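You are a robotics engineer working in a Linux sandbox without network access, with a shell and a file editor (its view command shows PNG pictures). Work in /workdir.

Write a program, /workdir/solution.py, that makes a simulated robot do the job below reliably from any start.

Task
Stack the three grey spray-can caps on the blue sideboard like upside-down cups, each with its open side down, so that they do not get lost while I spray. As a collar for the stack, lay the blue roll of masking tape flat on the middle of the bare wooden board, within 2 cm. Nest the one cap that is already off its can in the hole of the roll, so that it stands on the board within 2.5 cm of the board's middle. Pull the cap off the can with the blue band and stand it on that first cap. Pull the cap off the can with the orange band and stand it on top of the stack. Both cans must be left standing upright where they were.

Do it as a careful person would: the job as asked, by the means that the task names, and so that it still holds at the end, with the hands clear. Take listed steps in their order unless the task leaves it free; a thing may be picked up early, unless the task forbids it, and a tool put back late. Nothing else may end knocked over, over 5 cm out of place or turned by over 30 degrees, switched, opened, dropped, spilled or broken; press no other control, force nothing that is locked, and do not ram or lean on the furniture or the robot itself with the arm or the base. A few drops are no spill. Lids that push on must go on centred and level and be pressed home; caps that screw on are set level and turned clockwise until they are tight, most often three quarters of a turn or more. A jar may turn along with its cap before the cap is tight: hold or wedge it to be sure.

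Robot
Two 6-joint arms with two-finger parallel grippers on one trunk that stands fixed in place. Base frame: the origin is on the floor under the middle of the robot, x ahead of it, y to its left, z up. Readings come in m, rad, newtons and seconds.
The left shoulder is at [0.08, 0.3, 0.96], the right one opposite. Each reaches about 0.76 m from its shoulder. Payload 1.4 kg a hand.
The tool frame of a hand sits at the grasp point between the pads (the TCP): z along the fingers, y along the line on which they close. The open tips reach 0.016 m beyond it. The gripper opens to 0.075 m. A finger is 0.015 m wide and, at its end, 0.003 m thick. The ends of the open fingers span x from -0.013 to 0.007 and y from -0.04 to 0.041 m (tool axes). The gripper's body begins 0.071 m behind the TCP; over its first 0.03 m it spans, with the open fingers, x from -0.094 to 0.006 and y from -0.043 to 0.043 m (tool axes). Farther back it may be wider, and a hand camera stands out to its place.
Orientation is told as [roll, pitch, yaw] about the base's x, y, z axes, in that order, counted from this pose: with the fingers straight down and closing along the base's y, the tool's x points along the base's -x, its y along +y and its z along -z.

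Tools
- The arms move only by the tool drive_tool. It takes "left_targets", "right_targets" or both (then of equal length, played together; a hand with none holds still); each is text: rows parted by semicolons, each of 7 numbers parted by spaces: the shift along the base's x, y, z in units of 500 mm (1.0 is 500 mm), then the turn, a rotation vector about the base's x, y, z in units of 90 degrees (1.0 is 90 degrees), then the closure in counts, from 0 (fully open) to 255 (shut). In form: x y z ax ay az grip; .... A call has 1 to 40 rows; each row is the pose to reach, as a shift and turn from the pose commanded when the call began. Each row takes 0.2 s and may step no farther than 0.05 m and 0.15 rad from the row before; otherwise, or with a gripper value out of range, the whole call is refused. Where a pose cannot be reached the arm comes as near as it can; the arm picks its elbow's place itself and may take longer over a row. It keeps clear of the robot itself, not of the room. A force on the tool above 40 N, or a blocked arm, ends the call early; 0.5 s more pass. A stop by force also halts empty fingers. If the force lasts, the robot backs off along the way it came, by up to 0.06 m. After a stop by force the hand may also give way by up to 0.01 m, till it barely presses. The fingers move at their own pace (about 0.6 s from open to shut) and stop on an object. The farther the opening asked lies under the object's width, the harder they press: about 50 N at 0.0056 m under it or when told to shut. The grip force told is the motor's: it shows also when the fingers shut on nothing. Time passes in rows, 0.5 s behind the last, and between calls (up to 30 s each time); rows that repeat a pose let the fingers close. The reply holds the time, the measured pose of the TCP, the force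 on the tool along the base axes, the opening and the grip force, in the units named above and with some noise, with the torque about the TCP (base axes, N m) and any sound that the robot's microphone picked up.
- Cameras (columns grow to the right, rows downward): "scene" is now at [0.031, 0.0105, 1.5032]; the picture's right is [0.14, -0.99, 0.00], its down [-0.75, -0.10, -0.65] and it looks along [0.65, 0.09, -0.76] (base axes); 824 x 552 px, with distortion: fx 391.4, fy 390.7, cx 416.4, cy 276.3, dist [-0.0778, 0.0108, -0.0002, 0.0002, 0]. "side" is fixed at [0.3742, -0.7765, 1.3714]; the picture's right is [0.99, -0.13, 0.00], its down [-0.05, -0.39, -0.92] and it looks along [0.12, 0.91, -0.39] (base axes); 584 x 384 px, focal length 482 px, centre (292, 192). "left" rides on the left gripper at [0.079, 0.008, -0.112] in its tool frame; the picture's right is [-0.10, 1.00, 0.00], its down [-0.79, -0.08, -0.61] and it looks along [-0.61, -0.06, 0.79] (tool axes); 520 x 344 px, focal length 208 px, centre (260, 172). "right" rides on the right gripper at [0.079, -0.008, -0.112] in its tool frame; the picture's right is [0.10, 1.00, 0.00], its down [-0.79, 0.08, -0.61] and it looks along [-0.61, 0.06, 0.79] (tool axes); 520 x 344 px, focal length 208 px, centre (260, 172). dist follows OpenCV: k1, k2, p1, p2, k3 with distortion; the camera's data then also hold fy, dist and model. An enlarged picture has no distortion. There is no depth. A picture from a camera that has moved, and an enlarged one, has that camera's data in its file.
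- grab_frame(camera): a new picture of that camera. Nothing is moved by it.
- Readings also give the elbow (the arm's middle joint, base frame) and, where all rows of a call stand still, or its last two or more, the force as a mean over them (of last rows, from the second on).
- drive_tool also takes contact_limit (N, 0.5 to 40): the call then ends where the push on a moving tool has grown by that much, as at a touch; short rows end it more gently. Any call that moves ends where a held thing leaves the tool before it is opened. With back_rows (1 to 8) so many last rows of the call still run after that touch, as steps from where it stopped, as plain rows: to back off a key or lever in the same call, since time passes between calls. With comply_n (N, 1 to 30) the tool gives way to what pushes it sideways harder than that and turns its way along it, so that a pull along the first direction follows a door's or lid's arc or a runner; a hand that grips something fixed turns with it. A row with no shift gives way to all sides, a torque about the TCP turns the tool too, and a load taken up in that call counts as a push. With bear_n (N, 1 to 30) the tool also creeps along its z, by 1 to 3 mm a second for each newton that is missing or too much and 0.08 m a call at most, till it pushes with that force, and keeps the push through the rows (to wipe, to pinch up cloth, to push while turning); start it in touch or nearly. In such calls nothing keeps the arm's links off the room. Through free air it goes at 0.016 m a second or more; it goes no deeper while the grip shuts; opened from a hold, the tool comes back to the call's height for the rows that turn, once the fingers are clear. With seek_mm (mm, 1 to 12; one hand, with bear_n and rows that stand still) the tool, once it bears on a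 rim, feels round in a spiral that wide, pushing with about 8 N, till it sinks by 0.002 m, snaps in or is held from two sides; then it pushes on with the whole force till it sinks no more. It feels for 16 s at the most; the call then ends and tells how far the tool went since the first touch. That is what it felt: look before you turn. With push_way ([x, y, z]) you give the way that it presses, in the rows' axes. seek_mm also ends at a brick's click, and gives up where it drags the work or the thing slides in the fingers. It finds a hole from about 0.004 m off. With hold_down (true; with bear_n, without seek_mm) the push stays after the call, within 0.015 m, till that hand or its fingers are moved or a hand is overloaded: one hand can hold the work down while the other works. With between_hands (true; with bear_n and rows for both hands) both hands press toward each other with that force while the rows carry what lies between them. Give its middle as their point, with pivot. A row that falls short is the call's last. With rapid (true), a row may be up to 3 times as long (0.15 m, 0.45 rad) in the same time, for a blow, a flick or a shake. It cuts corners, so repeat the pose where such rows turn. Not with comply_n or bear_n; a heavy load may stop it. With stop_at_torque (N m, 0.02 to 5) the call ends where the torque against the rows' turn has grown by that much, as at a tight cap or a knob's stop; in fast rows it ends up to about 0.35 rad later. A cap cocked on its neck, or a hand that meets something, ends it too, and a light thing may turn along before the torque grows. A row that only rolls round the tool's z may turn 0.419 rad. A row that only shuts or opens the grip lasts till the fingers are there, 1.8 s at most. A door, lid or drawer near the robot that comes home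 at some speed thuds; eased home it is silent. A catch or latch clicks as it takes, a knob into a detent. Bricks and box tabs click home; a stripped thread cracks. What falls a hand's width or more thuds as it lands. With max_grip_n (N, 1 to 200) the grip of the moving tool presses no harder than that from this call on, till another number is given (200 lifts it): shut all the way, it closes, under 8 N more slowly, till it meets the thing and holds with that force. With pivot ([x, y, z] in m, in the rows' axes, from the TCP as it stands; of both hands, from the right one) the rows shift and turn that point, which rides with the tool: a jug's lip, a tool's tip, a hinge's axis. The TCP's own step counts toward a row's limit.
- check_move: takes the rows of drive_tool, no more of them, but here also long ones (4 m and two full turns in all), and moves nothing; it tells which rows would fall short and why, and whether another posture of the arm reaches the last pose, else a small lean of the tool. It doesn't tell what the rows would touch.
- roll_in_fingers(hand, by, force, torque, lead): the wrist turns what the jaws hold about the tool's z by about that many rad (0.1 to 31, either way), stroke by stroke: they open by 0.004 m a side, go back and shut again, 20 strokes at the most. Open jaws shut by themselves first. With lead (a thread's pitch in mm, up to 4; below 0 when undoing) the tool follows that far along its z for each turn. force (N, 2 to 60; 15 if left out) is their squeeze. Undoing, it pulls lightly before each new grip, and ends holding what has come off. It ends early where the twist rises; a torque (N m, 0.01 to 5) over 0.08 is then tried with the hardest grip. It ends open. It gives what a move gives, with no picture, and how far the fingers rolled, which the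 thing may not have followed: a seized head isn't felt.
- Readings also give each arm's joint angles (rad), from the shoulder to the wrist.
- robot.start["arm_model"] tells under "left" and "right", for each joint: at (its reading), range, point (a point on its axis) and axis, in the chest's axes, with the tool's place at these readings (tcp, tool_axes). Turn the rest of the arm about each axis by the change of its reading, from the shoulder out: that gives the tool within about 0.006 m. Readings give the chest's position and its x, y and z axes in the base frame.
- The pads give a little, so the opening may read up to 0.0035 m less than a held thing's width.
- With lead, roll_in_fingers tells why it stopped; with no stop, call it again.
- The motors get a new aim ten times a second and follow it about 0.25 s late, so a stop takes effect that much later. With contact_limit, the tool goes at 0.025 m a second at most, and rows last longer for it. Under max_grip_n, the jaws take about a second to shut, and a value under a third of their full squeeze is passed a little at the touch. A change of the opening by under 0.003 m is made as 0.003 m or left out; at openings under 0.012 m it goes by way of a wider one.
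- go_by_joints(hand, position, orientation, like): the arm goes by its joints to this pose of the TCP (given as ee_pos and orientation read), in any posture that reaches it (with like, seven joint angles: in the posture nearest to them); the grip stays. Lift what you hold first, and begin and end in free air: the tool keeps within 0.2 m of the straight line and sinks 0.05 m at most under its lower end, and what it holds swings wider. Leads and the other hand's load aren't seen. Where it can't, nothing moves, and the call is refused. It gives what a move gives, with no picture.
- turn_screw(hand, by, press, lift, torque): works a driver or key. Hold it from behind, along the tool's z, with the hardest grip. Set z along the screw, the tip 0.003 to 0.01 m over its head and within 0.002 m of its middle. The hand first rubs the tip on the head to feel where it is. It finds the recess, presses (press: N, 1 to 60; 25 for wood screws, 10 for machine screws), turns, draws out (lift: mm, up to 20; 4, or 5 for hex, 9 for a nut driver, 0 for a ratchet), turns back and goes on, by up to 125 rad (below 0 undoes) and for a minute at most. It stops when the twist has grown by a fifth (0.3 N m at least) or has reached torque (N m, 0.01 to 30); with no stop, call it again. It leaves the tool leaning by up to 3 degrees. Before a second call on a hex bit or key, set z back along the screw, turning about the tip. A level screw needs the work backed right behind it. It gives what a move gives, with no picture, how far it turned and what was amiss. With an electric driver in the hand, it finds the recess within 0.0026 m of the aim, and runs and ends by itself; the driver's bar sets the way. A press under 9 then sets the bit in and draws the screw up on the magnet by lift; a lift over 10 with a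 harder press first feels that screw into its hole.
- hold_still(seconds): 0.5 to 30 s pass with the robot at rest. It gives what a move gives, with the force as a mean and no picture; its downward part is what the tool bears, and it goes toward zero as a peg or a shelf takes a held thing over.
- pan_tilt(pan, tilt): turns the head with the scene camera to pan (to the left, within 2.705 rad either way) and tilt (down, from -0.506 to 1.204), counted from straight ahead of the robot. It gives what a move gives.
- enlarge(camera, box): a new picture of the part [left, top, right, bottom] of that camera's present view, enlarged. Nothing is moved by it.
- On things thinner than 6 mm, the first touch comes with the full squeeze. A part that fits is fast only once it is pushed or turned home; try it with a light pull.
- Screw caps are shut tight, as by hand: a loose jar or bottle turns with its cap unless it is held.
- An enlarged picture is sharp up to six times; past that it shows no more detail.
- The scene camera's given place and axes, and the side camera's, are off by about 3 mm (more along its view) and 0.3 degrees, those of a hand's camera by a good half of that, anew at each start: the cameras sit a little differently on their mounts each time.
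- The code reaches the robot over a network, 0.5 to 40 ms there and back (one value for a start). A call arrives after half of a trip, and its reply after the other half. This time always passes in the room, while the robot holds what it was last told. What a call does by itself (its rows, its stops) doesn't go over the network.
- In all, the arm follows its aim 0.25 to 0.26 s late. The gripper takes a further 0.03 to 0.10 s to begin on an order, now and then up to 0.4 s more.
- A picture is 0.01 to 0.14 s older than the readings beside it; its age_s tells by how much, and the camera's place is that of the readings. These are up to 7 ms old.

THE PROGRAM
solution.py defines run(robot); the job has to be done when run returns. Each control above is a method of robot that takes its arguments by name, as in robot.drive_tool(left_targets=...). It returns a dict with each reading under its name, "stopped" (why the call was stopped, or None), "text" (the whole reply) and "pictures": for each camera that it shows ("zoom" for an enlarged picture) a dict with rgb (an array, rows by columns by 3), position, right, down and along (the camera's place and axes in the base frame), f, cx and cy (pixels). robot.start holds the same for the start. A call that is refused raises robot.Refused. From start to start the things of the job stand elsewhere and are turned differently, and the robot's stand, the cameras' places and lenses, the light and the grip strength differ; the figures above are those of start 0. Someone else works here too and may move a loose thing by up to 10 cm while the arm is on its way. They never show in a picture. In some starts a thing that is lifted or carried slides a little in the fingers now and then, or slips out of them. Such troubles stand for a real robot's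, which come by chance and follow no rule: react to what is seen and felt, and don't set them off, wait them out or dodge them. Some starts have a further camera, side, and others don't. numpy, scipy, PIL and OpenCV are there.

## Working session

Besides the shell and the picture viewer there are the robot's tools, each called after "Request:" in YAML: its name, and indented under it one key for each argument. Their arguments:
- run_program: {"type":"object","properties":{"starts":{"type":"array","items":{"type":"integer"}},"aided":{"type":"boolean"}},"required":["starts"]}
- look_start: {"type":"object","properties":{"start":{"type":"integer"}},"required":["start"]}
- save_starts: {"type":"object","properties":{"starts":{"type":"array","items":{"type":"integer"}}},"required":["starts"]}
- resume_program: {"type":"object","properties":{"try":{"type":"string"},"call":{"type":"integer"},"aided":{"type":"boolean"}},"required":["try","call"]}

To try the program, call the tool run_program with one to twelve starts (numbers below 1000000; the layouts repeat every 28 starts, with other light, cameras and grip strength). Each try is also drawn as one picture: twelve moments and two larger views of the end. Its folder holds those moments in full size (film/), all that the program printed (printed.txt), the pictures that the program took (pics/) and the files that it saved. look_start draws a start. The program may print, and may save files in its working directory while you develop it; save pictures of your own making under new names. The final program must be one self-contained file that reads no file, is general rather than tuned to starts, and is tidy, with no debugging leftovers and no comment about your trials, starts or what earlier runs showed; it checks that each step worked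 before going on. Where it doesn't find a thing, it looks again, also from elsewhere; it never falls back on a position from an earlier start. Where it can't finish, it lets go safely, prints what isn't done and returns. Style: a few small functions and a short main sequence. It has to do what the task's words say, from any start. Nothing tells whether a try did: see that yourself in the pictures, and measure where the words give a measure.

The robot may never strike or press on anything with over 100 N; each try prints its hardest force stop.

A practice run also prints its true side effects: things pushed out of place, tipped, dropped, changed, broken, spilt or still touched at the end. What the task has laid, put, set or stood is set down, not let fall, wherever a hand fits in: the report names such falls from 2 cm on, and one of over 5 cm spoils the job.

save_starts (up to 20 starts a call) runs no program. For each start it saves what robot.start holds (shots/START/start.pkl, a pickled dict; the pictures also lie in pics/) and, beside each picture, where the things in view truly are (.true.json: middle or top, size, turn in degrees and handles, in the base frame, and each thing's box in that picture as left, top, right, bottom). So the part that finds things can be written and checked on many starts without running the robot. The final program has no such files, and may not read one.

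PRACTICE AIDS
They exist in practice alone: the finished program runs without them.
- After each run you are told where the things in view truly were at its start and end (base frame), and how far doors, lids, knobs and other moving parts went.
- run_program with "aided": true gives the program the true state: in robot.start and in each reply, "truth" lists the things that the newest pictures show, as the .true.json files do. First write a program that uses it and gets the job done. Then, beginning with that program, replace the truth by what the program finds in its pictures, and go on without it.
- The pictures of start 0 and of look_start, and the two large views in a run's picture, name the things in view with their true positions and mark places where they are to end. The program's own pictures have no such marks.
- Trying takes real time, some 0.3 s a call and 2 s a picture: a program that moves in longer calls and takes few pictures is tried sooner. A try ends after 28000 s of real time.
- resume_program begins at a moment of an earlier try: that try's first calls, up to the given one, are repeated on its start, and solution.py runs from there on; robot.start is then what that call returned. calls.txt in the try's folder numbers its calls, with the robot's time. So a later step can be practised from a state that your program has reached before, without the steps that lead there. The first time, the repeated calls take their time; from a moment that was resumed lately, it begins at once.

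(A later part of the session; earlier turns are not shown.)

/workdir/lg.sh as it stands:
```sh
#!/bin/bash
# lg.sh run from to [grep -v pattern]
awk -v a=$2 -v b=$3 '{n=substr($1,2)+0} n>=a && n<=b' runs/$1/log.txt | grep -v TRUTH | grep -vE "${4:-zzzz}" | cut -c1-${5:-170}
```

Request:
run_program:
  starts: [2,3,4,6,7,8,11,12,13,17,19,21]
  aided: true

```text
start 2: the program ran to its end; ended at 882 s after 512 calls; force stops 0; side effects: spray paint/cap on the floor; spray paint/cap was dropped, not set down; picture: runs/060_start2/film.png
truly, at the start (base frame, m): masking tape middle [0.393, 0.141, 0.812], turned -116.0 degrees; bare sample board middle [0.625, -0.028, 0.809], turned -175.0 degrees; lid middle [0.456, -0.03, 0.826], turned 90.0 degrees; spray can middle [0.542, 0.22, 0.889], turned 155.0 degrees; lid middle [0.542, 0.22, 0.973], turned 155.0 degrees; spray can middle [0.402, -0.178, 0.889], turned 166.0 degrees; lid middle [0.402, -0.178, 0.973], turned 166.0 degrees; dial middle [0.466, 0.45, 0.848], turned to 0.0 degrees (shut 0.0, open 355.0); kitchen timer middle [0.466, 0.45, 0.817], turned 90.0 degrees; hand vacuum power button middle [0.506, -0.442, 0.952], slid to -0.0 (shut 0.0, open 0.002); hand vacuum middle [0.52, -0.521, 0.876], turned 100.0 degrees; kitchen scale middle [0.656, 0.4, 0.809], turned 90.0 degrees; top sideboard drawer middle [0.474, -0.15, 0.63], slid to 0.0 (shut 0.0, open 0.308); kitchen scale tare button middle [0.742, 0.455, 0.819], slid to -0.0 (shut 0.0, open 0.002)
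truly, at the end (base frame, m): masking tape middle [0.628, -0.027, 0.83], turned -120.0 degrees; bare sample board middle [0.625, -0.028, 0.809], turned -175.0 degrees; lid middle [0.629, -0.028, 0.844], turned -37.0 degrees; spray can middle [0.547, 0.212, 0.889], turned 138.0 degrees; lid middle [-0.203, 0.415, 0.033], turned -119.0 degrees; spray can middle [0.402, -0.178, 0.889], turned 166.0 degrees; lid middle [0.402, -0.178, 0.973], turned 166.0 degrees; hand vacuum power button middle [0.506, -0.442, 0.952], slid to -0.0 (shut 0.0, open 0.002); dial middle [0.466, 0.45, 0.848], turned to 0.0 degrees (shut 0.0, open 355.0); kitchen timer middle [0.466, 0.45, 0.817], turned 90.0 degrees; hand vacuum middle [0.52, -0.521, 0.876], turned 100.0 degrees; kitchen scale middle [0.656, 0.4, 0.809], turned 90.0 degrees
truly, parts that move: dial turns from 0 (shut) to 355 (open) degrees: 0 at the start, 0 to 0 on the way, 0 at the end; hand vacuum power button slides from 0 (shut) to 2 (open) mm: -0 at the start, -0 to -0 on the way, -0 at the end; top sideboard drawer slides from 0 (shut) to 308 (open) mm: 0 at the start, 0 to 0 on the way, 0 at the end; kitchen scale tare button slides from 0 (shut) to 2 (open) mm: -0 at the start, -0 to -0 on the way, -0 at the end; left sideboard door turns from 0 (shut) to 108 (open) degrees: 0 at the start, 0 to 0 on the way, 0 at the end
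#115 Thrown on the way left [ 0.503 -0.018  0.922]
#117 Setback: the held thing left the tool.
#128 Tip 2 [ 0.398 -0.004  0.8  ] 0
#187 Tip 3 [0.401 0.116 0.8  ] 80
#355 Thrown at the can right [ 0.419 -0.01   1.062]
#356 SOUND heard: thud
#357 SOUND heard: thud
#357 Setback: the right hand has lost what it held.
#424 Setback: not all caps were found.
#435 Setback: not all caps were found.
#446 Setback: not all caps were found.
#457 Setback: not all caps were found.
#468 Setback: not all caps were found.
#479 Setback: not all caps were found.
#490 Setback: not all caps were found.
#501 Setback: not all caps were found.
#512 Setback: not all caps were found.
#512 The job is not done: not all caps were found.

start 3: the program ran to its end; ended at 822 s after 488 calls; force stops 0; side effects: spray paint/cap on the floor; spray paint/cap was dropped, not set down; picture: runs/060_start3/film.png
truly, at the start (base frame, m): masking tape middle [0.446, 0.001, 0.812], turned -87.0 degrees; bare sample board middle [0.645, 0.033, 0.809], turned 106.0 degrees; lid middle [0.46, -0.126, 0.826], turned 90.0 degrees; spray can middle [0.449, 0.131, 0.889], turned 142.0 degrees; lid middle [0.449, 0.131, 0.973], turned 142.0 degrees; spray can middle [0.511, -0.205, 0.889], turned 91.0 degrees; lid middle [0.511, -0.205, 0.973], turned 91.0 degrees; dial middle [0.47, 0.354, 0.848], turned to 0.0 degrees (shut 0.0, open 355.0); kitchen timer middle [0.47, 0.354, 0.817], turned 90.0 degrees; hand vacuum power button middle [0.556, -0.442, 0.952], slid to -0.0 (shut 0.0, open 0.002); hand vacuum middle [0.57, -0.521, 0.876], turned 100.0 degrees; kitchen scale middle [0.66, 0.304, 0.809], turned 90.0 degrees; top sideboard drawer middle [0.524, -0.15, 0.63],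 slid to 0.0 (shut 0.0, open 0.308); kitchen scale tare button middle [0.746, 0.359, 0.819], slid to -0.0 (shut 0.0, open 0.002)
truly, at the end (base frame, m): masking tape middle [0.641, 0.036, 0.83], turned -78.0 degrees; bare sample board middle [0.645, 0.033, 0.809], turned 106.0 degrees; lid middle [0.64, 0.037, 0.844], turned 121.0 degrees; spray can middle [0.44, 0.126, 0.889], turned 120.0 degrees; lid middle [0.377, 0.201, 0.04], turned 92.0 degrees; spray can middle [0.511, -0.205, 0.889], turned 91.0 degrees; lid middle [0.511, -0.205, 0.973], turned 91.0 degrees; hand vacuum power button middle [0.556, -0.442, 0.952], slid to -0.0 (shut 0.0, open 0.002); dial middle [0.47, 0.354, 0.848], turned to 0.0 degrees (shut 0.0, open 355.0); kitchen timer middle [0.47, 0.354, 0.817], turned 90.0 degrees; hand vacuum middle [0.57, -0.521, 0.876], turned 100.0 degrees
truly, parts that move: dial turns from 0 (shut) to 355 (open) degrees: 0 at the start, 0 to 0 on the way, 0 at the end; hand vacuum power button slides from 0 (shut) to 2 (open) mm: -0 at the start, -0 to -0 on the way, -0 at the end; top sideboard drawer slides from 0 (shut) to 308 (open) mm: 0 at the start, 0 to 0 on the way, 0 at the end; kitchen scale tare button slides from 0 (shut) to 2 (open) mm: -0 at the start, -0 to -0 on the way, -0 at the end; middle sideboard drawer slides from 0 (shut) to 308 (open) mm: 0 at the start, 0 to 0 on the way, 0 at the end
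#203 Thrown at the can right [0.457 0.007 1.065]
#204 SOUND heard: thud
#205 Setback: the right hand has lost what it held.
#284 Tip 2 [ 0.478 -0.137  0.8  ] 0
#334 Tip 3 [ 0.397 -0.085  0.8  ] 111
#388 SOUND heard: thud
#400 Setback: not all caps were found.
#411 Setback: not all caps were found.
#422 Setback: not all caps were found.
#433 Setback: not all caps were found.
#444 Setback: not all caps were found.
#455 Setback: not all caps were found.
#466 Setback: not all caps were found.
#477 Setback: not all caps were found.
#488 Setback: not all caps were found.
#488 The job is not done: not all caps were found.

start 4: the program ran to its end; ended at 416 s after 198 calls; force stops 0; side effects: spray paint/cap on the floor; spray paint/cap was dropped, not set down; picture: runs/060_start4/film.png
truly, at the start (base frame, m): masking tape middle [0.458, 0.023, 0.812], turned 27.0 degrees; bare sample board middle [0.655, 0.04, 0.809], turned 165.0 degrees; lid middle [0.46, -0.104, 0.826], turned 90.0 degrees; spray can middle [0.491, 0.164, 0.889], turned -99.0 degrees; lid middle [0.491, 0.164, 0.973], turned -99.0 degrees; spray can middle [0.577, -0.186, 0.889], turned -125.0 degrees; lid middle [0.577, -0.186, 0.973], turned -125.0 degrees; dial middle [0.47, 0.376, 0.848], turned to 0.0 degrees (shut 0.0, open 355.0); kitchen timer middle [0.47, 0.376, 0.817], turned 90.0 degrees; hand vacuum power button middle [0.556, -0.442, 0.952], slid to -0.0 (shut 0.0, open 0.002); hand vacuum middle [0.57, -0.521, 0.876], turned 100.0 degrees; kitchen scale middle [0.66, 0.326, 0.809], turned 90.0 degrees; top sideboard drawer middle [0.524, -0.15, 0.63], slid to 0.0 (shut 0.0, open 0.308); kitchen scale tare button middle [0.746, 0.381, 0.819],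 slid to -0.0 (shut 0.0, open 0.002)
truly, at the end (base frame, m): masking tape middle [0.655, 0.039, 0.83], turned 38.0 degrees; bare sample board middle [0.655, 0.04, 0.809], turned 165.0 degrees; lid middle [0.372, -0.039, 0.026], turned -10.0 degrees; spray can middle [0.491, 0.164, 0.889], turned -99.0 degrees; lid middle [0.491, 0.164, 0.973], turned -99.0 degrees; spray can middle [0.577, -0.186, 0.889], turned -125.0 degrees; lid middle [0.577, -0.186, 0.973], turned -125.0 degrees; hand vacuum power button middle [0.556, -0.442, 0.952], slid to -0.0 (shut 0.0, open 0.002); dial middle [0.47, 0.376, 0.848], turned to 0.0 degrees (shut 0.0, open 355.0); kitchen timer middle [0.47, 0.376, 0.817], turned 90.0 degrees; hand vacuum middle [0.57, -0.521, 0.876], turned 100.0 degrees
truly, parts that move: dial turns from 0 (shut) to 355 (open) degrees: 0 at the start, 0 to 0 on the way, 0 at the end; hand vacuum power button slides from 0 (shut) to 2 (open) mm: -0 at the start, -0 to -0 on the way, -0 at the end; top sideboard drawer slides from 0 (shut) to 308 (open) mm: 0 at the start, 0 to 0 on the way, 0 at the end; kitchen scale tare button slides from 0 (shut) to 2 (open) mm: -0 at the start, -0 to -0 on the way, -0 at the end
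#105 Thrown on the way left [0.55  0.005 0.922]
#107 SOUND heard: thud, thud
#107 Setback: the held thing left the tool.
#121 Setback: not all caps were found.
#132 Setback: not all caps were found.
#143 Setback: not all caps were found.
#154 Setback: not all caps were found.
#165 Setback: not all caps were found.
#176 Setback: not all caps were found.
#187 Setback: not all caps were found.
#198 Setback: not all caps were found.
#198 The job is not done: not all caps were found.

start 6: the program ran to its end; ended at 1608 s after 1099 calls; force stops 0; side effects: spray paint/cap was dropped, not set down; spray paint/cap was dropped, not set down; picture: runs/060_start6/film.png
truly, at the start (base frame, m): masking tape middle [0.423, 0.005, 0.812], turned 85.0 degrees; bare sample board middle [0.691, 0.03, 0.809], turned -8.0 degrees; lid middle [0.46, -0.102, 0.826], turned 90.0 degrees; spray can middle [0.445, 0.166, 0.889], turned 90.0 degrees; lid middle [0.445, 0.166, 0.973], turned 90.0 degrees; spray can middle [0.495, -0.202, 0.889], turned -88.0 degrees; lid middle [0.495, -0.202, 0.973], turned -88.0 degrees; dial middle [0.47, 0.378, 0.848], turned to 0.0 degrees (shut 0.0, open 355.0); kitchen timer middle [0.47, 0.378, 0.817], turned 90.0 degrees; hand vacuum middle [0.57, -0.521, 0.876], turned 100.0 degrees; kitchen scale middle [0.66, 0.328, 0.809], turned 90.0 degrees; top sideboard drawer middle [0.524, -0.15, 0.63], slid to 0.0 (shut 0.0, open 0.308); kitchen scale tare button middle [0.746, 0.383, 0.819], slid to -0.0 (shut 0.0, open 0.002)
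truly, at the end (base frame, m): masking tape middle [0.685, 0.027, 0.83], turned 95.0 degrees; bare sample board middle [0.691, 0.03, 0.809], turned -8.0 degrees; lid middle [0.685, 0.029, 0.844], turned 132.0 degrees; spray can middle [0.446, 0.176, 0.889], turned -28.0 degrees; lid middle [0.685, 0.032, 0.895], turned 105.0 degrees; spray can middle [0.492, -0.184, 0.889], turned -40.0 degrees; lid middle [0.685, 0.032, 0.947], turned 101.0 degrees; hand vacuum power button middle [0.556, -0.442, 0.952], slid to -0.0 (shut 0.0, open 0.002); dial middle [0.47, 0.378, 0.848], turned to 0.0 degrees (shut 0.0, open 355.0); kitchen timer middle [0.47, 0.378, 0.817], turned 90.0 degrees; hand vacuum middle [0.57, -0.521, 0.876], turned 100.0 degrees
truly, parts that move: dial turns from 0 (shut) to 355 (open) degrees: 0 at the start, 0 to 0 on the way, 0 at the end; top sideboard drawer slides from 0 (shut) to 308 (open) mm: 0 at the start, 0 to 0 on the way, 0 at the end; kitchen scale tare button slides from 0 (shut) to 2 (open) mm: -0 at the start, -0 to -0 on the way, -0 at the end; hand vacuum power button slides from 0 (shut) to 2 (open) mm: -0 at the start, -0 to -0 on the way, -0 at the end; middle sideboard drawer slides from 0 (shut) to 308 (open) mm: 0 at the start, 0 to 0 on the way, 0 at the end
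#209 Thrown at the can right [ 0.431 -0.009  1.057]
#211 Setback: the right hand has lost what it held.
#245 SOUND heard: thud
#281 Tip 2 [ 0.403 -0.04   0.8  ] 0
#332 Tip 3 [ 0.428 -0.076  0.8  ] 67
#486 Thrown at the can left [ 0.515 -0.006  1.067]
#487 SOUND heard: thud
#488 Setback: the left hand has lost what it held.
#556 Tip 2 [0.497 0.111 0.8  ] 0
#614 Tip 3 [0.431 0.038 0.8  ] -62
#663 Tip 2 [0.429 0.082 0.8  ] 0
#722 Tip 3 [0.432 0.046 0.8  ] -61
#784 Tip 2 [0.433 0.082 0.8  ] 0
#831 Tip 3 [0.429 0.041 0.8  ] -61
#887 Tip 2 [0.436 0.078 0.8  ] 0
#940 Tip 3 [0.429 0.04  0.8  ] -56
#1099 The caps are stacked in the roll and both cans are in their places.

start 7: the program ran to its end; ended at 686 s after 368 calls; force stops 0; side effects: none; picture: runs/060_start7/film.png
truly, at the start (base frame, m): masking tape middle [0.392, 0.026, 0.812], turned -177.0 degrees; bare sample board middle [0.619, 0.082, 0.809], turned 80.0 degrees; lid middle [0.41, -0.078, 0.826], turned 90.0 degrees; spray can middle [0.389, 0.293, 0.889], turned -77.0 degrees; lid middle [0.389, 0.293, 0.973], turned -77.0 degrees; spray can middle [0.517, -0.133, 0.889], turned -66.0 degrees; lid middle [0.517, -0.133, 0.973], turned -66.0 degrees; dial middle [0.42, 0.402, 0.848], turned to 0.0 degrees (shut 0.0, open 355.0); kitchen timer middle [0.42, 0.402, 0.817], turned 90.0 degrees; hand vacuum middle [0.52, -0.471, 0.876], turned 100.0 degrees; kitchen scale middle [0.61, 0.352, 0.809], turned 90.0 degrees; kitchen scale tare button middle [0.696, 0.407, 0.819], slid to -0.0 (shut 0.0, open 0.002); top sideboard drawer middle [0.474, -0.1, 0.63], slid to 0.0 (shut 0.0, open 0.308)
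truly, at the end (base frame, m): masking tape middle [0.622, 0.082, 0.83], turned -158.0 degrees; bare sample board middle [0.619, 0.082, 0.809], turned 80.0 degrees; lid middle [0.622, 0.081, 0.844], turned 116.0 degrees; spray can middle [0.385, 0.288, 0.889], turned -87.0 degrees; lid middle [0.393, 0.268, 0.972], turned -104.0 degrees; spray can middle [0.517, -0.133, 0.889], turned -66.0 degrees; lid middle [0.517, -0.133, 0.973], turned -66.0 degrees; hand vacuum power button middle [0.506, -0.392, 0.952], slid to -0.0 (shut 0.0, open 0.002); dial middle [0.42, 0.402, 0.848], turned to 0.0 degrees (shut 0.0, open 355.0); kitchen timer middle [0.42, 0.402, 0.817], turned 90.0 degrees; hand vacuum middle [0.52, -0.471, 0.876], turned 100.0 degrees; kitchen scale middle [0.61, 0.352, 0.809], turned 90.0 degrees
truly, parts that move: dial turns from 0 (shut) to 355 (open) degrees: 0 at the start, 0 to 0 on the way, 0 at the end; kitchen scale tare button slides from 0 (shut) to 2 (open) mm: -0 at the start, -0 to -0 on the way, -0 at the end; top sideboard drawer slides from 0 (shut) to 308 (open) mm: 0 at the start, 0 to 0 on the way, 0 at the end; hand vacuum power button slides from 0 (shut) to 2 (open) mm: -0 at the start, -0 to -0 on the way, -0 at the end
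#209 Thrown at the can right [ 0.414 -0.003  1.068]
#211 Setback: the right hand has lost what it held.
#280 Setback: not all caps were found.
#291 Setback: not all caps were found.
#302 Setback: not all caps were found.
#313 Setback: not all caps were found.
#324 Setback: not all caps were found.
#335 Setback: not all caps were found.
#346 Setback: not all caps were found.
#357 Setback: not all caps were found.
#368 Setback: not all caps were found.
#368 The job is not done: not all caps were found.

start 8: the program ran to its end; ended at 829 s after 451 calls; force stops 0; side effects: spray paint/cap on the floor; spray paint/cap was dropped, not set down; picture: runs/060_start8/film.png
truly, at the start (base frame, m): masking tape middle [0.446, 0.061, 0.812], turned 180.0 degrees; bare sample board middle [0.683, 0.104, 0.809], turned 57.0 degrees; lid middle [0.46, -0.097, 0.826], turned 90.0 degrees; spray can middle [0.411, 0.205, 0.889], turned 178.0 degrees; lid middle [0.411, 0.205, 0.973], turned 178.0 degrees; spray can middle [0.483, -0.228, 0.889], turned 30.0 degrees; lid middle [0.483, -0.228, 0.973], turned 30.0 degrees; dial middle [0.47, 0.383, 0.848], turned to 0.0 degrees (shut 0.0, open 355.0); kitchen timer middle [0.47, 0.383, 0.817], turned 90.0 degrees; kitchen scale middle [0.66, 0.333, 0.809], turned 90.0 degrees; kitchen scale tare button middle [0.746, 0.388, 0.819], slid to -0.0 (shut 0.0, open 0.002); hand vacuum middle [0.57, -0.521, 0.876], turned 100.0 degrees; top sideboard drawer middle [0.524, -0.15, 0.63], slid to 0.0 (shut 0.0, open 0.308)
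truly, at the end (base frame, m): masking tape middle [0.682, 0.105, 0.83], turned -148.0 degrees; bare sample board middle [0.683, 0.104, 0.809], turned 57.0 degrees; lid middle [0.682, 0.106, 0.844], turned 117.0 degrees; spray can middle [0.417, 0.202, 0.889], turned 168.0 degrees; lid middle [0.385, -0.476, 0.026], turned -85.0 degrees; spray can middle [0.483, -0.228, 0.889], turned 30.0 degrees; lid middle [0.483, -0.228, 0.973], turned 30.0 degrees; hand vacuum power button middle [0.556, -0.442, 0.952], slid to -0.0 (shut 0.0, open 0.002); dial middle [0.47, 0.383, 0.848], turned to 0.0 degrees (shut 0.0, open 355.0); kitchen timer middle [0.47, 0.383, 0.817], turned 90.0 degrees; hand vacuum middle [0.57, -0.521, 0.876], turned 100.0 degrees
truly, parts that move: dial turns from 0 (shut) to 355 (open) degrees: 0 at the start, 0 to 0 on the way, 0 at the end; kitchen scale tare button slides from 0 (shut) to 2 (open) mm: -0 at the start, -0 to -0 on the way, -0 at the end; top sideboard drawer slides from 0 (shut) to 308 (open) mm: 0 at the start, 0 to 0 on the way, 0 at the end; hand vacuum power button slides from 0 (shut) to 2 (open) mm: -0 at the start, -0 to -0 on the way, -0 at the end
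#63 Setback: the left hand does not see the thing where it was.
#108 Setback: the left hand does not see the thing where it was.
#292 Thrown at the can right [0.429 0.044 1.072]
#293 SOUND heard: thud
#294 SOUND heard: thud, thud
#294 Setback: the right hand has lost what it held.
#363 Setback: not all caps were found.
#374 Setback: not all caps were found.
#385 Setback: not all caps were found.
#396 Setback: not all caps were found.
#407 Setback: not all caps were found.
#418 Setback: not all caps were found.
#429 Setback: not all caps were found.
#440 Setback: not all caps were found.
#451 Setback: not all caps were found.
#451 The job is not done: not all caps were found.

start 11: the program ran to its end; ended at 1089 s after 836 calls; force stops 0; side effects: none; picture: runs/060_start11/film.png
truly, at the start (base frame, m): masking tape middle [0.431, 0.038, 0.812], turned -172.0 degrees; bare sample board middle [0.648, 0.01, 0.809], turned 140.0 degrees; lid middle [0.41, -0.112, 0.826], turned 90.0 degrees; spray can middle [0.41, 0.246, 0.889], turned -69.0 degrees; lid middle [0.41, 0.246, 0.973], turned -69.0 degrees; spray can middle [0.547, -0.209, 0.889], turned 38.0 degrees; lid middle [0.547, -0.209, 0.973], turned 38.0 degrees; dial middle [0.42, 0.368, 0.848], turned to 0.0 degrees (shut 0.0, open 355.0); kitchen timer middle [0.42, 0.368, 0.817], turned 90.0 degrees; kitchen scale middle [0.61, 0.318, 0.809], turned 90.0 degrees; top sideboard drawer middle [0.474, -0.3, 0.63], slid to 0.0 (shut 0.0, open 0.308); hand vacuum power button middle [0.506, -0.592, 0.952], slid to -0.0 (shut 0.0, open 0.002); hand vacuum middle [0.52, -0.671, 0.876], turned 100.0 degrees
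truly, at the end (base frame, m): masking tape middle [0.649, 0.011, 0.83], turned -154.0 degrees; bare sample board middle [0.648, 0.01, 0.809], turned 140.0 degrees; lid middle [0.648, 0.011, 0.844], turned 113.0 degrees; spray can middle [0.408, 0.242, 0.889], turned -73.0 degrees; lid middle [0.647, 0.011, 0.895], turned 159.0 degrees; spray can middle [0.546, -0.209, 0.889], turned 38.0 degrees; lid middle [0.646, 0.01, 0.947], turned 161.0 degrees; dial middle [0.42, 0.368, 0.848], turned to 0.0 degrees (shut 0.0, open 355.0); kitchen timer middle [0.42, 0.368, 0.817], turned 90.0 degrees; hand vacuum power button middle [0.506, -0.592, 0.952], slid to -0.0 (shut 0.0, open 0.002); hand vacuum middle [0.52, -0.671, 0.876], turned 100.0 degrees; kitchen scale middle [0.61, 0.318, 0.809], turned 90.0 degrees
truly, parts that move: dial turns from 0 (shut) to 355 (open) degrees: 0 at the start, 0 to 0 on the way, 0 at the end; top sideboard drawer slides from 0 (shut) to 308 (open) mm: 0 at the start, 0 to 0 on the way, 0 at the end; hand vacuum power button slides from 0 (shut) to 2 (open) mm: -0 at the start, -0 to -0 on the way, -0 at the end; kitchen scale tare button slides from 0 (shut) to 2 (open) mm: -0 at the start, -0 to -0 on the way, -0 at the end; left sideboard door turns from 0 (shut) to 108 (open) degrees: 0 at the start, 0 to 0 on the way, 0 at the end; middle sideboard drawer slides from 0 (shut) to 308 (open) mm: 0 at the start, 0 to 0 on the way, 0 at the end
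#223 Thrown at the can right [0.421 0.008 1.066]
#224 SOUND heard: thud
#225 Setback: the right hand has lost what it held.
#369 Thrown on the way left [ 0.541 -0.015  0.91 ]
#371 Setback: the held thing left the tool.
#382 Tip 2 [ 0.431 -0.058  0.8  ] 0
#440 Tip 3 [0.414 0.002 0.8  ] 68
#522 Thrown on the way left [ 0.508 -0.011  0.913]
#524 Setback: the held thing left the tool.
#535 Tip 2 [0.38  0.047 0.8  ] 0
#597 Tip 3 [ 0.397 -0.164  0.8  ] -80
#836 The caps are stacked in the roll and both cans are in their places.

start 12: the program ran to its end; ended at 447 s after 350 calls; force stops 0; side effects: spray paint was pushed out of place; spray paint/cap was dropped, not set down; picture: runs/060_start12/film.png
truly, at the start (base frame, m): masking tape middle [0.455, -0.076, 0.812], turned -37.0 degrees; bare sample board middle [0.669, -0.146, 0.809], turned -6.0 degrees; lid middle [0.46, -0.21, 0.826], turned 90.0 degrees; spray can middle [0.623, 0.053, 0.889], turned 110.0 degrees; lid middle [0.623, 0.053, 0.973], turned 110.0 degrees; spray can middle [0.549, -0.312, 0.889], turned 95.0 degrees; lid middle [0.549, -0.312, 0.973], turned 95.0 degrees; dial middle [0.47, 0.27, 0.848], turned to 0.0 degrees (shut 0.0, open 355.0); kitchen timer middle [0.47, 0.27, 0.817], turned 90.0 degrees; kitchen scale middle [0.66, 0.22, 0.809], turned 90.0 degrees; hand vacuum middle [0.57, -0.571, 0.876], turned 100.0 degrees; top sideboard drawer middle [0.524, -0.2, 0.63], slid to 0.0 (shut 0.0, open 0.308); kitchen scale tare button middle [0.746, 0.275, 0.819], slid to -0.0 (shut 0.0, open 0.002)
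truly, at the end (base frame, m): masking tape middle [0.674, -0.146, 0.83], turned -47.0 degrees; bare sample board middle [0.669, -0.146, 0.809], turned -6.0 degrees; lid middle [0.675, -0.146, 0.844], turned 95.0 degrees; spray can middle [0.459, -0.006, 0.889], turned 35.0 degrees; lid middle [0.438, 0.002, 0.971], turned 19.0 degrees; spray can middle [0.549, -0.312, 0.889], turned 95.0 degrees; lid middle [0.549, -0.312, 0.973], turned 95.0 degrees; hand vacuum power button middle [0.556, -0.492, 0.952], slid to -0.0 (shut 0.0, open 0.002); dial middle [0.47, 0.27, 0.848], turned to 0.0 degrees (shut 0.0, open 355.0); kitchen timer middle [0.47, 0.27, 0.817], turned 90.0 degrees; hand vacuum middle [0.57, -0.571, 0.876], turned 100.0 degrees
truly, parts that move: dial turns from 0 (shut) to 355 (open) degrees: 0 at the start, 0 to 0 on the way, 0 at the end; top sideboard drawer slides from 0 (shut) to 308 (open) mm: 0 at the start, 0 to 0 on the way, 0 at the end; kitchen scale tare button slides from 0 (shut) to 2 (open) mm: -0 at the start, -0 to -0 on the way, -0 at the end; hand vacuum power button slides from 0 (shut) to 2 (open) mm: -0 at the start, -0 to -0 on the way, -0 at the end; middle sideboard drawer slides from 0 (shut) to 308 (open) mm: 0 at the start, 0 to 0 on the way, 0 at the end
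#114 Thrown on the way right [ 0.491 -0.198  0.894]
#116 Setback: the held thing left the tool.
#204 Setback: the left arm did not get there.
#297 Thrown at the can right [ 0.455 -0.012  1.063]
#299 Setback: the right hand has lost what it held.
#314 Setback: the can with the blue band was not found.
#320 Setback: the can with the blue band was not found.
#326 Setback: the can with the blue band was not found.
#332 Setback: the can with the blue band was not found.
#338 Setback: the can with the blue band was not found.
#344 Setback: the can with the blue band was not found.
#350 Setback: the can with the blue band was not found.
#350 The job is not done: the can with the blue band still has its cap.

start 13: the program ran to its end; ended at 1037 s after 639 calls; force stops 0; side effects: none; picture: runs/060_start13/film.png
truly, at the start (base frame, m): masking tape middle [0.463, 0.042, 0.812], turned 106.0 degrees; bare sample board middle [0.699, -0.045, 0.809], turned -71.0 degrees; lid middle [0.46, -0.076, 0.826], turned 90.0 degrees; spray can middle [0.494, 0.275, 0.889], turned 101.0 degrees; lid middle [0.494, 0.275, 0.973], turned 101.0 degrees; spray can middle [0.517, -0.191, 0.889], turned -38.0 degrees; lid middle [0.517, -0.191, 0.973], turned -38.0 degrees; dial middle [0.47, 0.404, 0.848], turned to 0.0 degrees (shut 0.0, open 355.0); kitchen timer middle [0.47, 0.404, 0.817], turned 90.0 degrees; hand vacuum middle [0.57, -0.521, 0.876], turned 100.0 degrees; top sideboard drawer middle [0.524, -0.15, 0.63], slid to 0.0 (shut 0.0, open 0.308); kitchen scale middle [0.66, 0.354, 0.809], turned 90.0 degrees
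truly, at the end (base frame, m): masking tape middle [0.692, -0.041, 0.83], turned 105.0 degrees; bare sample board middle [0.699, -0.045, 0.809], turned -71.0 degrees; lid middle [0.691, -0.043, 0.844], turned -37.0 degrees; spray can middle [0.492, 0.277, 0.889], turned 78.0 degrees; lid middle [0.51, 0.294, 0.972], turned 69.0 degrees; spray can middle [0.517, -0.191, 0.889], turned -38.0 degrees; lid middle [0.517, -0.191, 0.973], turned -38.0 degrees; hand vacuum power button middle [0.556, -0.442, 0.952], slid to -0.0 (shut 0.0, open 0.002); dial middle [0.47, 0.404, 0.848], turned to 0.0 degrees (shut 0.0, open 355.0); kitchen timer middle [0.47, 0.404, 0.817], turned 90.0 degrees; hand vacuum middle [0.57, -0.521, 0.876], turned 100.0 degrees
truly, parts that move: dial turns from 0 (shut) to 355 (open) degrees: 0 at the start, 0 to 0 on the way, 0 at the end; top sideboard drawer slides from 0 (shut) to 308 (open) mm: 0 at the start, 0 to 0 on the way, 0 at the end; hand vacuum power button slides from 0 (shut) to 2 (open) mm: -0 at the start, -0 to -0 on the way, -0 at the end; kitchen scale tare button slides from 0 (shut) to 2 (open) mm: -0 at the start, -0 to -0 on the way, -0 at the end
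#112 Thrown on the way right [ 0.511 -0.059  0.909]
#114 Setback: the held thing left the tool.
#153 Thrown on the way right [ 0.557 -0.049  0.901]
#155 Setback: the held thing left the tool.
#166 Tip 3 [ 0.587 -0.019  0.8  ] -157
#213 Tip 2 [0.463 0.08  0.8  ] 0
#272 Tip 3 [0.454 0.005 0.8  ] 71
#455 Thrown at the can right [ 0.479 -0.009  1.065]
#457 Setback: the right hand has lost what it held.
#545 Setback: not all caps were found.
#556 Setback: not all caps were found.
#567 Setback: not all caps were found.
#578 Tip 3 [0.63  0.394 0.8  ] -48
#580 Setback: the left hand does not see the thing where it was.
#592 Setback: not all caps were found.
#603 Setback: not all caps were found.
#614 Tip 3 [0.63  0.394 0.8  ] -48
#616 Setback: the left hand does not see the thing where it was.
#628 Setback: not all caps were found.
#639 Setback: not all caps were found.
#639 The job is not done: not all caps were found.

start 17: the program ran to its end; ended at 625 s after 372 calls; force stops 0; side effects: spray paint/cap on the floor; spray paint/cap was dropped, not set down; picture: runs/060_start17/film.png
truly, at the start (base frame, m): masking tape middle [0.438, -0.008, 0.812], turned 9.0 degrees; bare sample board middle [0.653, 0.007, 0.809], turned 170.0 degrees; lid middle [0.46, -0.124, 0.826], turned 90.0 degrees; spray can middle [0.445, 0.172, 0.889], turned -154.0 degrees; lid middle [0.445, 0.172, 0.973], turned -154.0 degrees; spray can middle [0.519, -0.261, 0.889], turned -162.0 degrees; lid middle [0.519, -0.261, 0.973], turned -162.0 degrees; dial middle [0.47, 0.356, 0.848], turned to 0.0 degrees (shut 0.0, open 355.0); kitchen timer middle [0.47, 0.356, 0.817], turned 90.0 degrees; kitchen scale middle [0.66, 0.306, 0.809], turned 90.0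 degrees; hand vacuum power button middle [0.556, -0.442, 0.952], slid to -0.0 (shut 0.0, open 0.002); hand vacuum middle [0.57, -0.521, 0.876], turned 100.0 degrees; kitchen scale tare button middle [0.746, 0.361, 0.819], slid to -0.0 (shut 0.0, open 0.002); top sideboard drawer middle [0.524, -0.15, 0.63], slid to 0.0 (shut 0.0, open 0.308)
truly, at the end (base frame, m): masking tape middle [0.648, 0.005, 0.83], turned 14.0 degrees; bare sample board middle [0.653, 0.007, 0.809], turned 170.0 degrees; lid middle [0.647, 0.005, 0.844], turned 121.0 degrees; spray can middle [0.44, 0.152, 0.889], turned -164.0 degrees; lid middle [0.146, -0.259, 0.026], turned 70.0 degrees; spray can middle [0.519, -0.261, 0.889], turned -162.0 degrees; lid middle [0.519, -0.261, 0.973], turned -162.0 degrees; hand vacuum power button middle [0.556, -0.442, 0.952], slid to -0.0 (shut 0.0, open 0.002); dial middle [0.47, 0.356, 0.848], turned to 0.0 degrees (shut 0.0, open 355.0); kitchen timer middle [0.47, 0.356, 0.817], turned 90.0 degrees; hand vacuum middle [0.57, -0.521, 0.876], turned 100.0 degrees
truly, parts that move: dial turns from 0 (shut) to 355 (open) degrees: 0 at the start, 0 to 0 on the way, 0 at the end; hand vacuum power button slides from 0 (shut) to 2 (open) mm: -0 at the start, -0 to -0 on the way, -0 at the end; kitchen scale tare button slides from 0 (shut) to 2 (open) mm: -0 at the start, -0 to -0 on the way, -0 at the end; top sideboard drawer slides from 0 (shut) to 308 (open) mm: 0 at the start, 0 to 0 on the way, 0 at the end
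#233 Thrown at the can right [0.427 0.008 1.063]
#235 SOUND heard: thud, thud, thud
#235 Setback: the right hand has lost what it held.
#286 Setback: the can has slid in the fingers.
#306 Setback: not all caps were found.
#317 Setback: not all caps were found.
#328 Setback: not all caps were found.
#339 Setback: not all caps were found.
#350 Setback: not all caps were found.
#361 Setback: not all caps were found.
#372 Setback: not all caps were found.
#372 The job is not done: not all caps were found.

start 19: the program ran to its end; ended at 689 s after 390 calls; force stops 0; side effects: spray paint/cap was dropped, not set down; picture: runs/060_start19/film.png
truly, at the start (base frame, m): masking tape middle [0.449, 0.122, 0.812], turned 170.0 degrees; bare sample board middle [0.675, 0.045, 0.809], turned -3.0 degrees; lid middle [0.46, -0.024, 0.826], turned 90.0 degrees; spray can middle [0.625, 0.198, 0.889], turned 167.0 degrees; lid middle [0.625, 0.198, 0.973], turned 167.0 degrees; spray can middle [0.41, -0.174, 0.889], turned 162.0 degrees; lid middle [0.41, -0.174, 0.973], turned 162.0 degrees; dial middle [0.47, 0.456, 0.848], turned to 0.0 degrees (shut 0.0, open 355.0); hand vacuum power button middle [0.556, -0.342, 0.952], slid to -0.0 (shut 0.0, open 0.002); kitchen timer middle [0.47, 0.456, 0.817], turned 90.0 degrees; hand vacuum middle [0.57, -0.421, 0.876], turned 100.0 degrees; kitchen scale middle [0.66, 0.406, 0.809], turned 90.0 degrees; top sideboard drawer middle [0.524, -0.05, 0.63], slid to 0.0 (shut 0.0, open 0.308)
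truly, at the end (base frame, m): masking tape middle [0.668, 0.042, 0.83], turned 154.0 degrees; bare sample board middle [0.675, 0.045, 0.809], turned -3.0 degrees; lid middle [0.668, 0.042, 0.844], turned 106.0 degrees; spray can middle [0.627, 0.198, 0.889], turned 135.0 degrees; lid middle [0.501, -0.193, 0.833], turned -134.0 degrees; spray can middle [0.41, -0.174, 0.889], turned 162.0 degrees; lid middle [0.41, -0.174, 0.973], turned 162.0 degrees; hand vacuum power button middle [0.556, -0.342, 0.952], slid to -0.0 (shut 0.0, open 0.002); dial middle [0.47, 0.456, 0.848], turned to 0.0 degrees (shut 0.0, open 355.0); kitchen timer middle [0.47, 0.456, 0.817], turned 90.0 degrees; hand vacuum middle [0.57, -0.421, 0.876], turned 100.0 degrees
truly, parts that move: dial turns from 0 (shut) to 355 (open) degrees: 0 at the start, 0 to 0 on the way, 0 at the end; hand vacuum power button slides from 0 (shut) to 2 (open) mm: -0 at the start, -0 to -0 on the way, -0 at the end; top sideboard drawer slides from 0 (shut) to 308 (open) mm: 0 at the start, 0 to 0 on the way, 0 at the end; kitchen scale tare button slides from 0 (shut) to 2 (open) mm: -0 at the start, -0 to -0 on the way, -0 at the end
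#222 Thrown at the can right [0.511 0.002 1.07 ]
#224 Setback: the right hand has lost what it held.
#257 SOUND heard: thud
#302 Setback: not all caps were found.
#313 Setback: not all caps were found.
#324 Setback: not all caps were found.
#335 Setback: not all caps were found.
#346 Setback: not all caps were found.
#357 Setback: not all caps were found.
#368 Setback: not all caps were found.
#379 Setback: not all caps were found.
#390 Setback: not all caps were found.
#390 The job is not done: not all caps were found.

start 21: the program ran to its end; ended at 1371 s after 951 calls; force stops 0; side effects: none; picture: runs/060_start21/film.png
truly, at the start (base frame, m): masking tape middle [0.411, 0.204, 0.812], turned -15.0 degrees; bare sample board middle [0.648, 0.063, 0.809], turned -108.0 degrees; lid middle [0.41, 0.01, 0.826], turned 90.0 degrees; spray can middle [0.543, 0.246, 0.889], turned 112.0 degrees; lid middle [0.543, 0.246, 0.973], turned 112.0 degrees; spray can middle [0.429, -0.082, 0.889], turned -104.0 degrees; lid middle [0.429, -0.082, 0.973], turned -104.0 degrees; dial middle [0.42, 0.49, 0.848], turned to 0.0 degrees (shut 0.0, open 355.0); kitchen timer middle [0.42, 0.49, 0.817], turned 90.0 degrees; kitchen scale middle [0.61, 0.44, 0.809], turned 90.0 degrees; hand vacuum middle [0.52, -0.521, 0.876], turned 100.0 degrees; top sideboard drawer middle [0.474, -0.15, 0.63], slid to 0.0 (shut 0.0, open 0.308)
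truly, at the end (base frame, m): masking tape middle [0.653, 0.061, 0.83], turned -28.0 degrees; bare sample board middle [0.648, 0.063, 0.809], turned -108.0 degrees; lid middle [0.652, 0.062, 0.844], turned -33.0 degrees; spray can middle [0.536, 0.254, 0.889], turned 103.0 degrees; lid middle [0.651, 0.062, 0.895], turned 29.0 degrees; spray can middle [0.406, -0.087, 0.889], turned -96.0 degrees; lid middle [0.65, 0.061, 0.947], turned -136.0 degrees; hand vacuum power button middle [0.507, -0.442, 0.952], slid to -0.0 (shut 0.0, open 0.002); dial middle [0.42, 0.49, 0.848], turned to 0.0 degrees (shut 0.0, open 355.0); kitchen timer middle [0.42, 0.49, 0.817], turned 90.0 degrees; hand vacuum middle [0.52, -0.521, 0.876], turned 100.0 degrees; kitchen scale middle [0.61, 0.44, 0.809], turned 90.0 degrees
truly, parts that move: dial turns from 0 (shut) to 355 (open) degrees: 0 at the start, 0 to 0 on the way, 0 at the end; top sideboard drawer slides from 0 (shut) to 308 (open) mm: 0 at the start, 0 to 0 on the way, 0 at the end; hand vacuum power button slides from 0 (shut) to 2 (open) mm: -0 at the start, -0 to -0 on the way, -0 at the end; kitchen scale tare button slides from 0 (shut) to 2 (open) mm: -0 at the start, -0 to -0 on the way, -0 at the end; left sideboard door turns from 0 (shut) to 108 (open) degrees: 0 at the start, 0 to 0 on the way, 0 at the end; middle sideboard drawer slides from 0 (shut) to 308 (open) mm: 0 at the start, 0 to 0 on the way, 0 at the end
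#115 Thrown on the way left [0.421 0.033 0.89 ]
#117 Setback: the held thing left the tool.
#128 Tip 3 [0.424 0.098 0.8  ] -73
#268 Setback: the can has slid in the fingers.
#385 Setback: the right arm did not get there.
#537 Thrown on the way left [0.402 0.028 1.052]
#538 SOUND heard: thud
#539 Setback: the held thing left the tool.
#583 Setback: the can has slid in the fingers.
#600 Tip 2 [0.421 0.172 0.8  ] 0
#652 Tip 3 [ 0.412 -0.203  0.8  ] -104
#668 Setback: there is no clear way for the right arm.
#699 Tip 2 [0.407 0.119 0.8  ] 0
#720 Setback: there is no clear way for the right arm.
#752 Tip 3 [ 0.41  -0.207  0.8  ] -102
#795 Tip 2 [ 0.411 -0.203  0.8  ] 0
#844 Tip 3 [0.487 0.035 0.8  ] -79
#951 The caps are stacked in the roll and both cans are in their places.
```

```bash
cd /workdir; ./lg.sh 060_start6 205 250 "    d |scene|settle|route|fit" | cut -c1-200 | head -50; echo ...; ./lg.sh 060_start6 940 1099 "    d |scene|settle|route|fit|corr" | cut -c1-170 | tail -60
```

```text
#205 259s     T ('lid', [0.423, 0.015, 0.993], 9)
#206 261s     T ('spray ', [0.434, 0.006, 0.892], 4) ('lid', [0.424, 0.014, 0.993], 10)
#207 264s     T ('spray ', [0.435, 0.007, 0.892], 5) ('lid', [0.425, 0.013, 0.995], 12)
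#208 265s     T ('spray ', [0.431, 0.008, 0.891], 3) ('lid', [0.426, 0.012, 1.025], 13)
#209 266s     T ('lid', [0.43, 0.014, 1.046], 13)
#209 266s Thrown at the can right [ 0.431 -0.009  1.057]
#210 266s     T ('lid', [0.436, -0.016, 0.973], 31, 49.0)
#210 266s   grip r (0.075,) -> 0.0748 0.2
#211 268s   grip r (0.0, 200) -> 0.0 44.2
#211 268s Setback: the right hand has lost what it held.
#211 268s > let_go right
#212 269s   grip r (0.075,) -> 0.075 0.1
#213 272s > stand_can left
#214 272s     T ('spray ', [0.43, 0.008, 0.891], 3) ('lid', [0.435, -0.017, 0.973], 31, 50.0)
#216 274s     T ('lid', [0.435, -0.017, 0.973], 31, 49.0)
#217 274s     T ('lid', [0.435, -0.016, 0.973], 31, 49.0)
#218 275s     T ('lid', [0.434, -0.016, 0.973], 31, 49.0)
#219 276s   down l calls 6 miss [-0.3 -0.   8.4] lead [ -6.   1. -11.] F [2.7, -0.8, -0.9]
#219 276s > let_go left
#220 278s     T ('spray ', [0.434, 0.011, 0.889], 0) ('lid', [0.438, -0.01, 0.972], 29)
#220 278s SHORT left hand out of reach, approached as far as the arm can: row 1 (row 1: the arm can't take that pose from this posture; short by 0.0 m and 0.052 rad)
#220 278s   grip l (0.075,) -> 0.075 0.2
#221 281s     T ('spray ', [0.432, 0.023, 0.889], 0) ('lid', [0.444, 0.004, 0.972], 29)
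#221 281s > park left
#222 288s > park right
#234 298s > move_can blue
#234 298s > shut_on left
#236 333s   corr l [-3.  2.  4.] [ 0. -0. -0.]
#243 339s     T ('spray ', [0.433, 0.023, 0.889], 0) ('lid', [0.448, 0.006, 0.972], 30)
#244 340s     T ('lid', [0.449, 0.008, 0.972], 29)
#245 341s     T ('lid', [0.4, -0.042, 0.826], 180, -75.0)
#245 341s SOUND heard: thud
#245 341s   grip l (0.058, 200) -> 0.0647 58.2
#245 341s > carry_can left blue
#246 342s     T ('spray ', [0.429, 0.028, 0.891], 3)
#247 343s     T ('spray ', [0.428, 0.029, 0.892], 4)
#248 344s     T ('spray ', [0.431, 0.025, 0.904], 2)
#249 345s     T ('spray ', [0.433, 0.022, 0.91], 0)
#250 353s     T ('spray ', [0.434, 0.158, 0.931], 10)
...
#998 1492s > move_can blue
#998 1492s > shut_on left
#1006 1507s   grip l (0.058, 200) -> 0.0643 58.1
#1006 1507s > carry_can left blue
#1007 1508s     T ('spray ', [0.452, 0.176, 0.891], 4)
#1008 1509s     T ('spray ', [0.454, 0.174, 0.898], 3)
#1009 1510s     T ('spray ', [0.459, 0.172, 0.908], 1)
#1010 1519s     T ('spray ', [0.433, 0.161, 0.928], 9)
#1011 1520s     T ('spray ', [0.44, 0.171, 0.921], 4)
#1012 1521s     T ('spray ', [0.442, 0.173, 0.919], 2)
#1013 1522s     T ('spray ', [0.444, 0.174, 0.917], 1)
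#1014 1522s     T ('spray ', [0.444, 0.175, 0.914], 1)
#1015 1523s     T ('spray ', [0.445, 0.175, 0.913], 1)
#1016 1524s     T ('spray ', [0.444, 0.176, 0.91], 0)
#1017 1525s     T ('spray ', [0.443, 0.176, 0.906], 1)
#1018 1525s     T ('spray ', [0.443, 0.176, 0.902], 1)
#1019 1526s     T ('spray ', [0.443, 0.176, 0.898], 1)
#1020 1527s     T ('spray ', [0.444, 0.177, 0.896], 1)
#1021 1528s     T ('spray ', [0.445, 0.176, 0.896], 1)
#1022 1528s     T ('spray ', [0.444, 0.176, 0.89], 1)
#1023 1529s     T ('spray ', [0.443, 0.176, 0.89], 1)
#1024 1530s     T ('spray ', [0.445, 0.175, 0.89], 1)
#1028 1533s   down l calls 18 miss [ 1.5  0.2 -0.8] lead [ 2.  1. -0.] F [0.0, -0.1, 2.6]
#1028 1533s > let_go left
#1029 1534s     T ('spray ', [0.446, 0.176, 0.889], 0)
#1029 1534s   grip l (0.075,) -> 0.075 0.1
#1030 1537s > park left
#1031 1543s > park right
#1039 1544s SURVEY board [0.6921 0.0312] tape [0.6856 0.0284 0.818 ] stack [array([0.6861, 0.0332, 0.818 ]), array([0.6861, 0.0332, 0.8692])] loose [(array([ 0.467 , -0.0
#1039 1544s > stack_loose_cap
#1039 1544s > shut_on left
#1066 1574s     T ('lid', [0.466, -0.08, 0.826], 0)
#1066 1574s   grip l (0.0, 15) -> 0.0613 8.5
#1068 1575s     T ('lid', [0.463, -0.077, 0.847], 1)
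#1069 1576s     T ('lid', [0.466, -0.079, 0.856], 1)
#1070 1576s > stack_cap left
#1071 1581s     T ('lid', [0.619, 0.058, 0.965], 4)
#1072 1581s     T ('lid', [0.619, 0.057, 0.965], 4)
#1073 1581s > hover left
#1074 1584s     T ('lid', [0.685, 0.032, 0.981], 5)
#1075 1584s     T ('lid', [0.686, 0.031, 0.968], 4)
#1077 1584s > hover left
#1078 1585s     T ('lid', [0.687, 0.032, 0.962], 4)
#1079 1586s     T ('lid', [0.685, 0.034, 0.959], 3)
#1081 1588s     T ('lid', [0.686, 0.034, 0.96], 3)
#1084 1588s     T ('lid', [0.687, 0.033, 0.96], 3)
#1085 1589s     T ('lid', [0.685, 0.032, 0.957], 2)
#1086 1590s     T ('lid', [0.685, 0.033, 0.953], 2)
#1087 1591s     T ('lid', [0.685, 0.033, 0.951], 2)
#1088 1592s     T ('lid', [0.685, 0.032, 0.949], 2)
#1089 1592s     T ('lid', [0.685, 0.032, 0.947], 1)
#1089 1592s   down l calls 6 miss [-0.1 -0.7  0.3] lead [ 2. -1. -5.] F [-8.8, 3.8, -0.9]
#1089 1592s SEATED [-0.1 -0.6  1.6] 2.1
#1089 1592s > let_go left
#1090 1593s     T ('lid', [0.685, 0.032, 0.947], 0)
#1090 1593s   grip l (0.075,) -> 0.075 0.1
#1091 1596s > park left
#1092 1604s > park right
#1099 1605s SURVEY board [0.6921 0.0312] tape [0.6856 0.0284 0.818 ] stack [array([0.6858, 0.0331, 0.818 ]), array([0.6858, 0.0331, 0.8692]), array([0.6858, 0.0331, 0.920
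#1099 1605s The caps are stacked in the roll and both cans are in their places.
```

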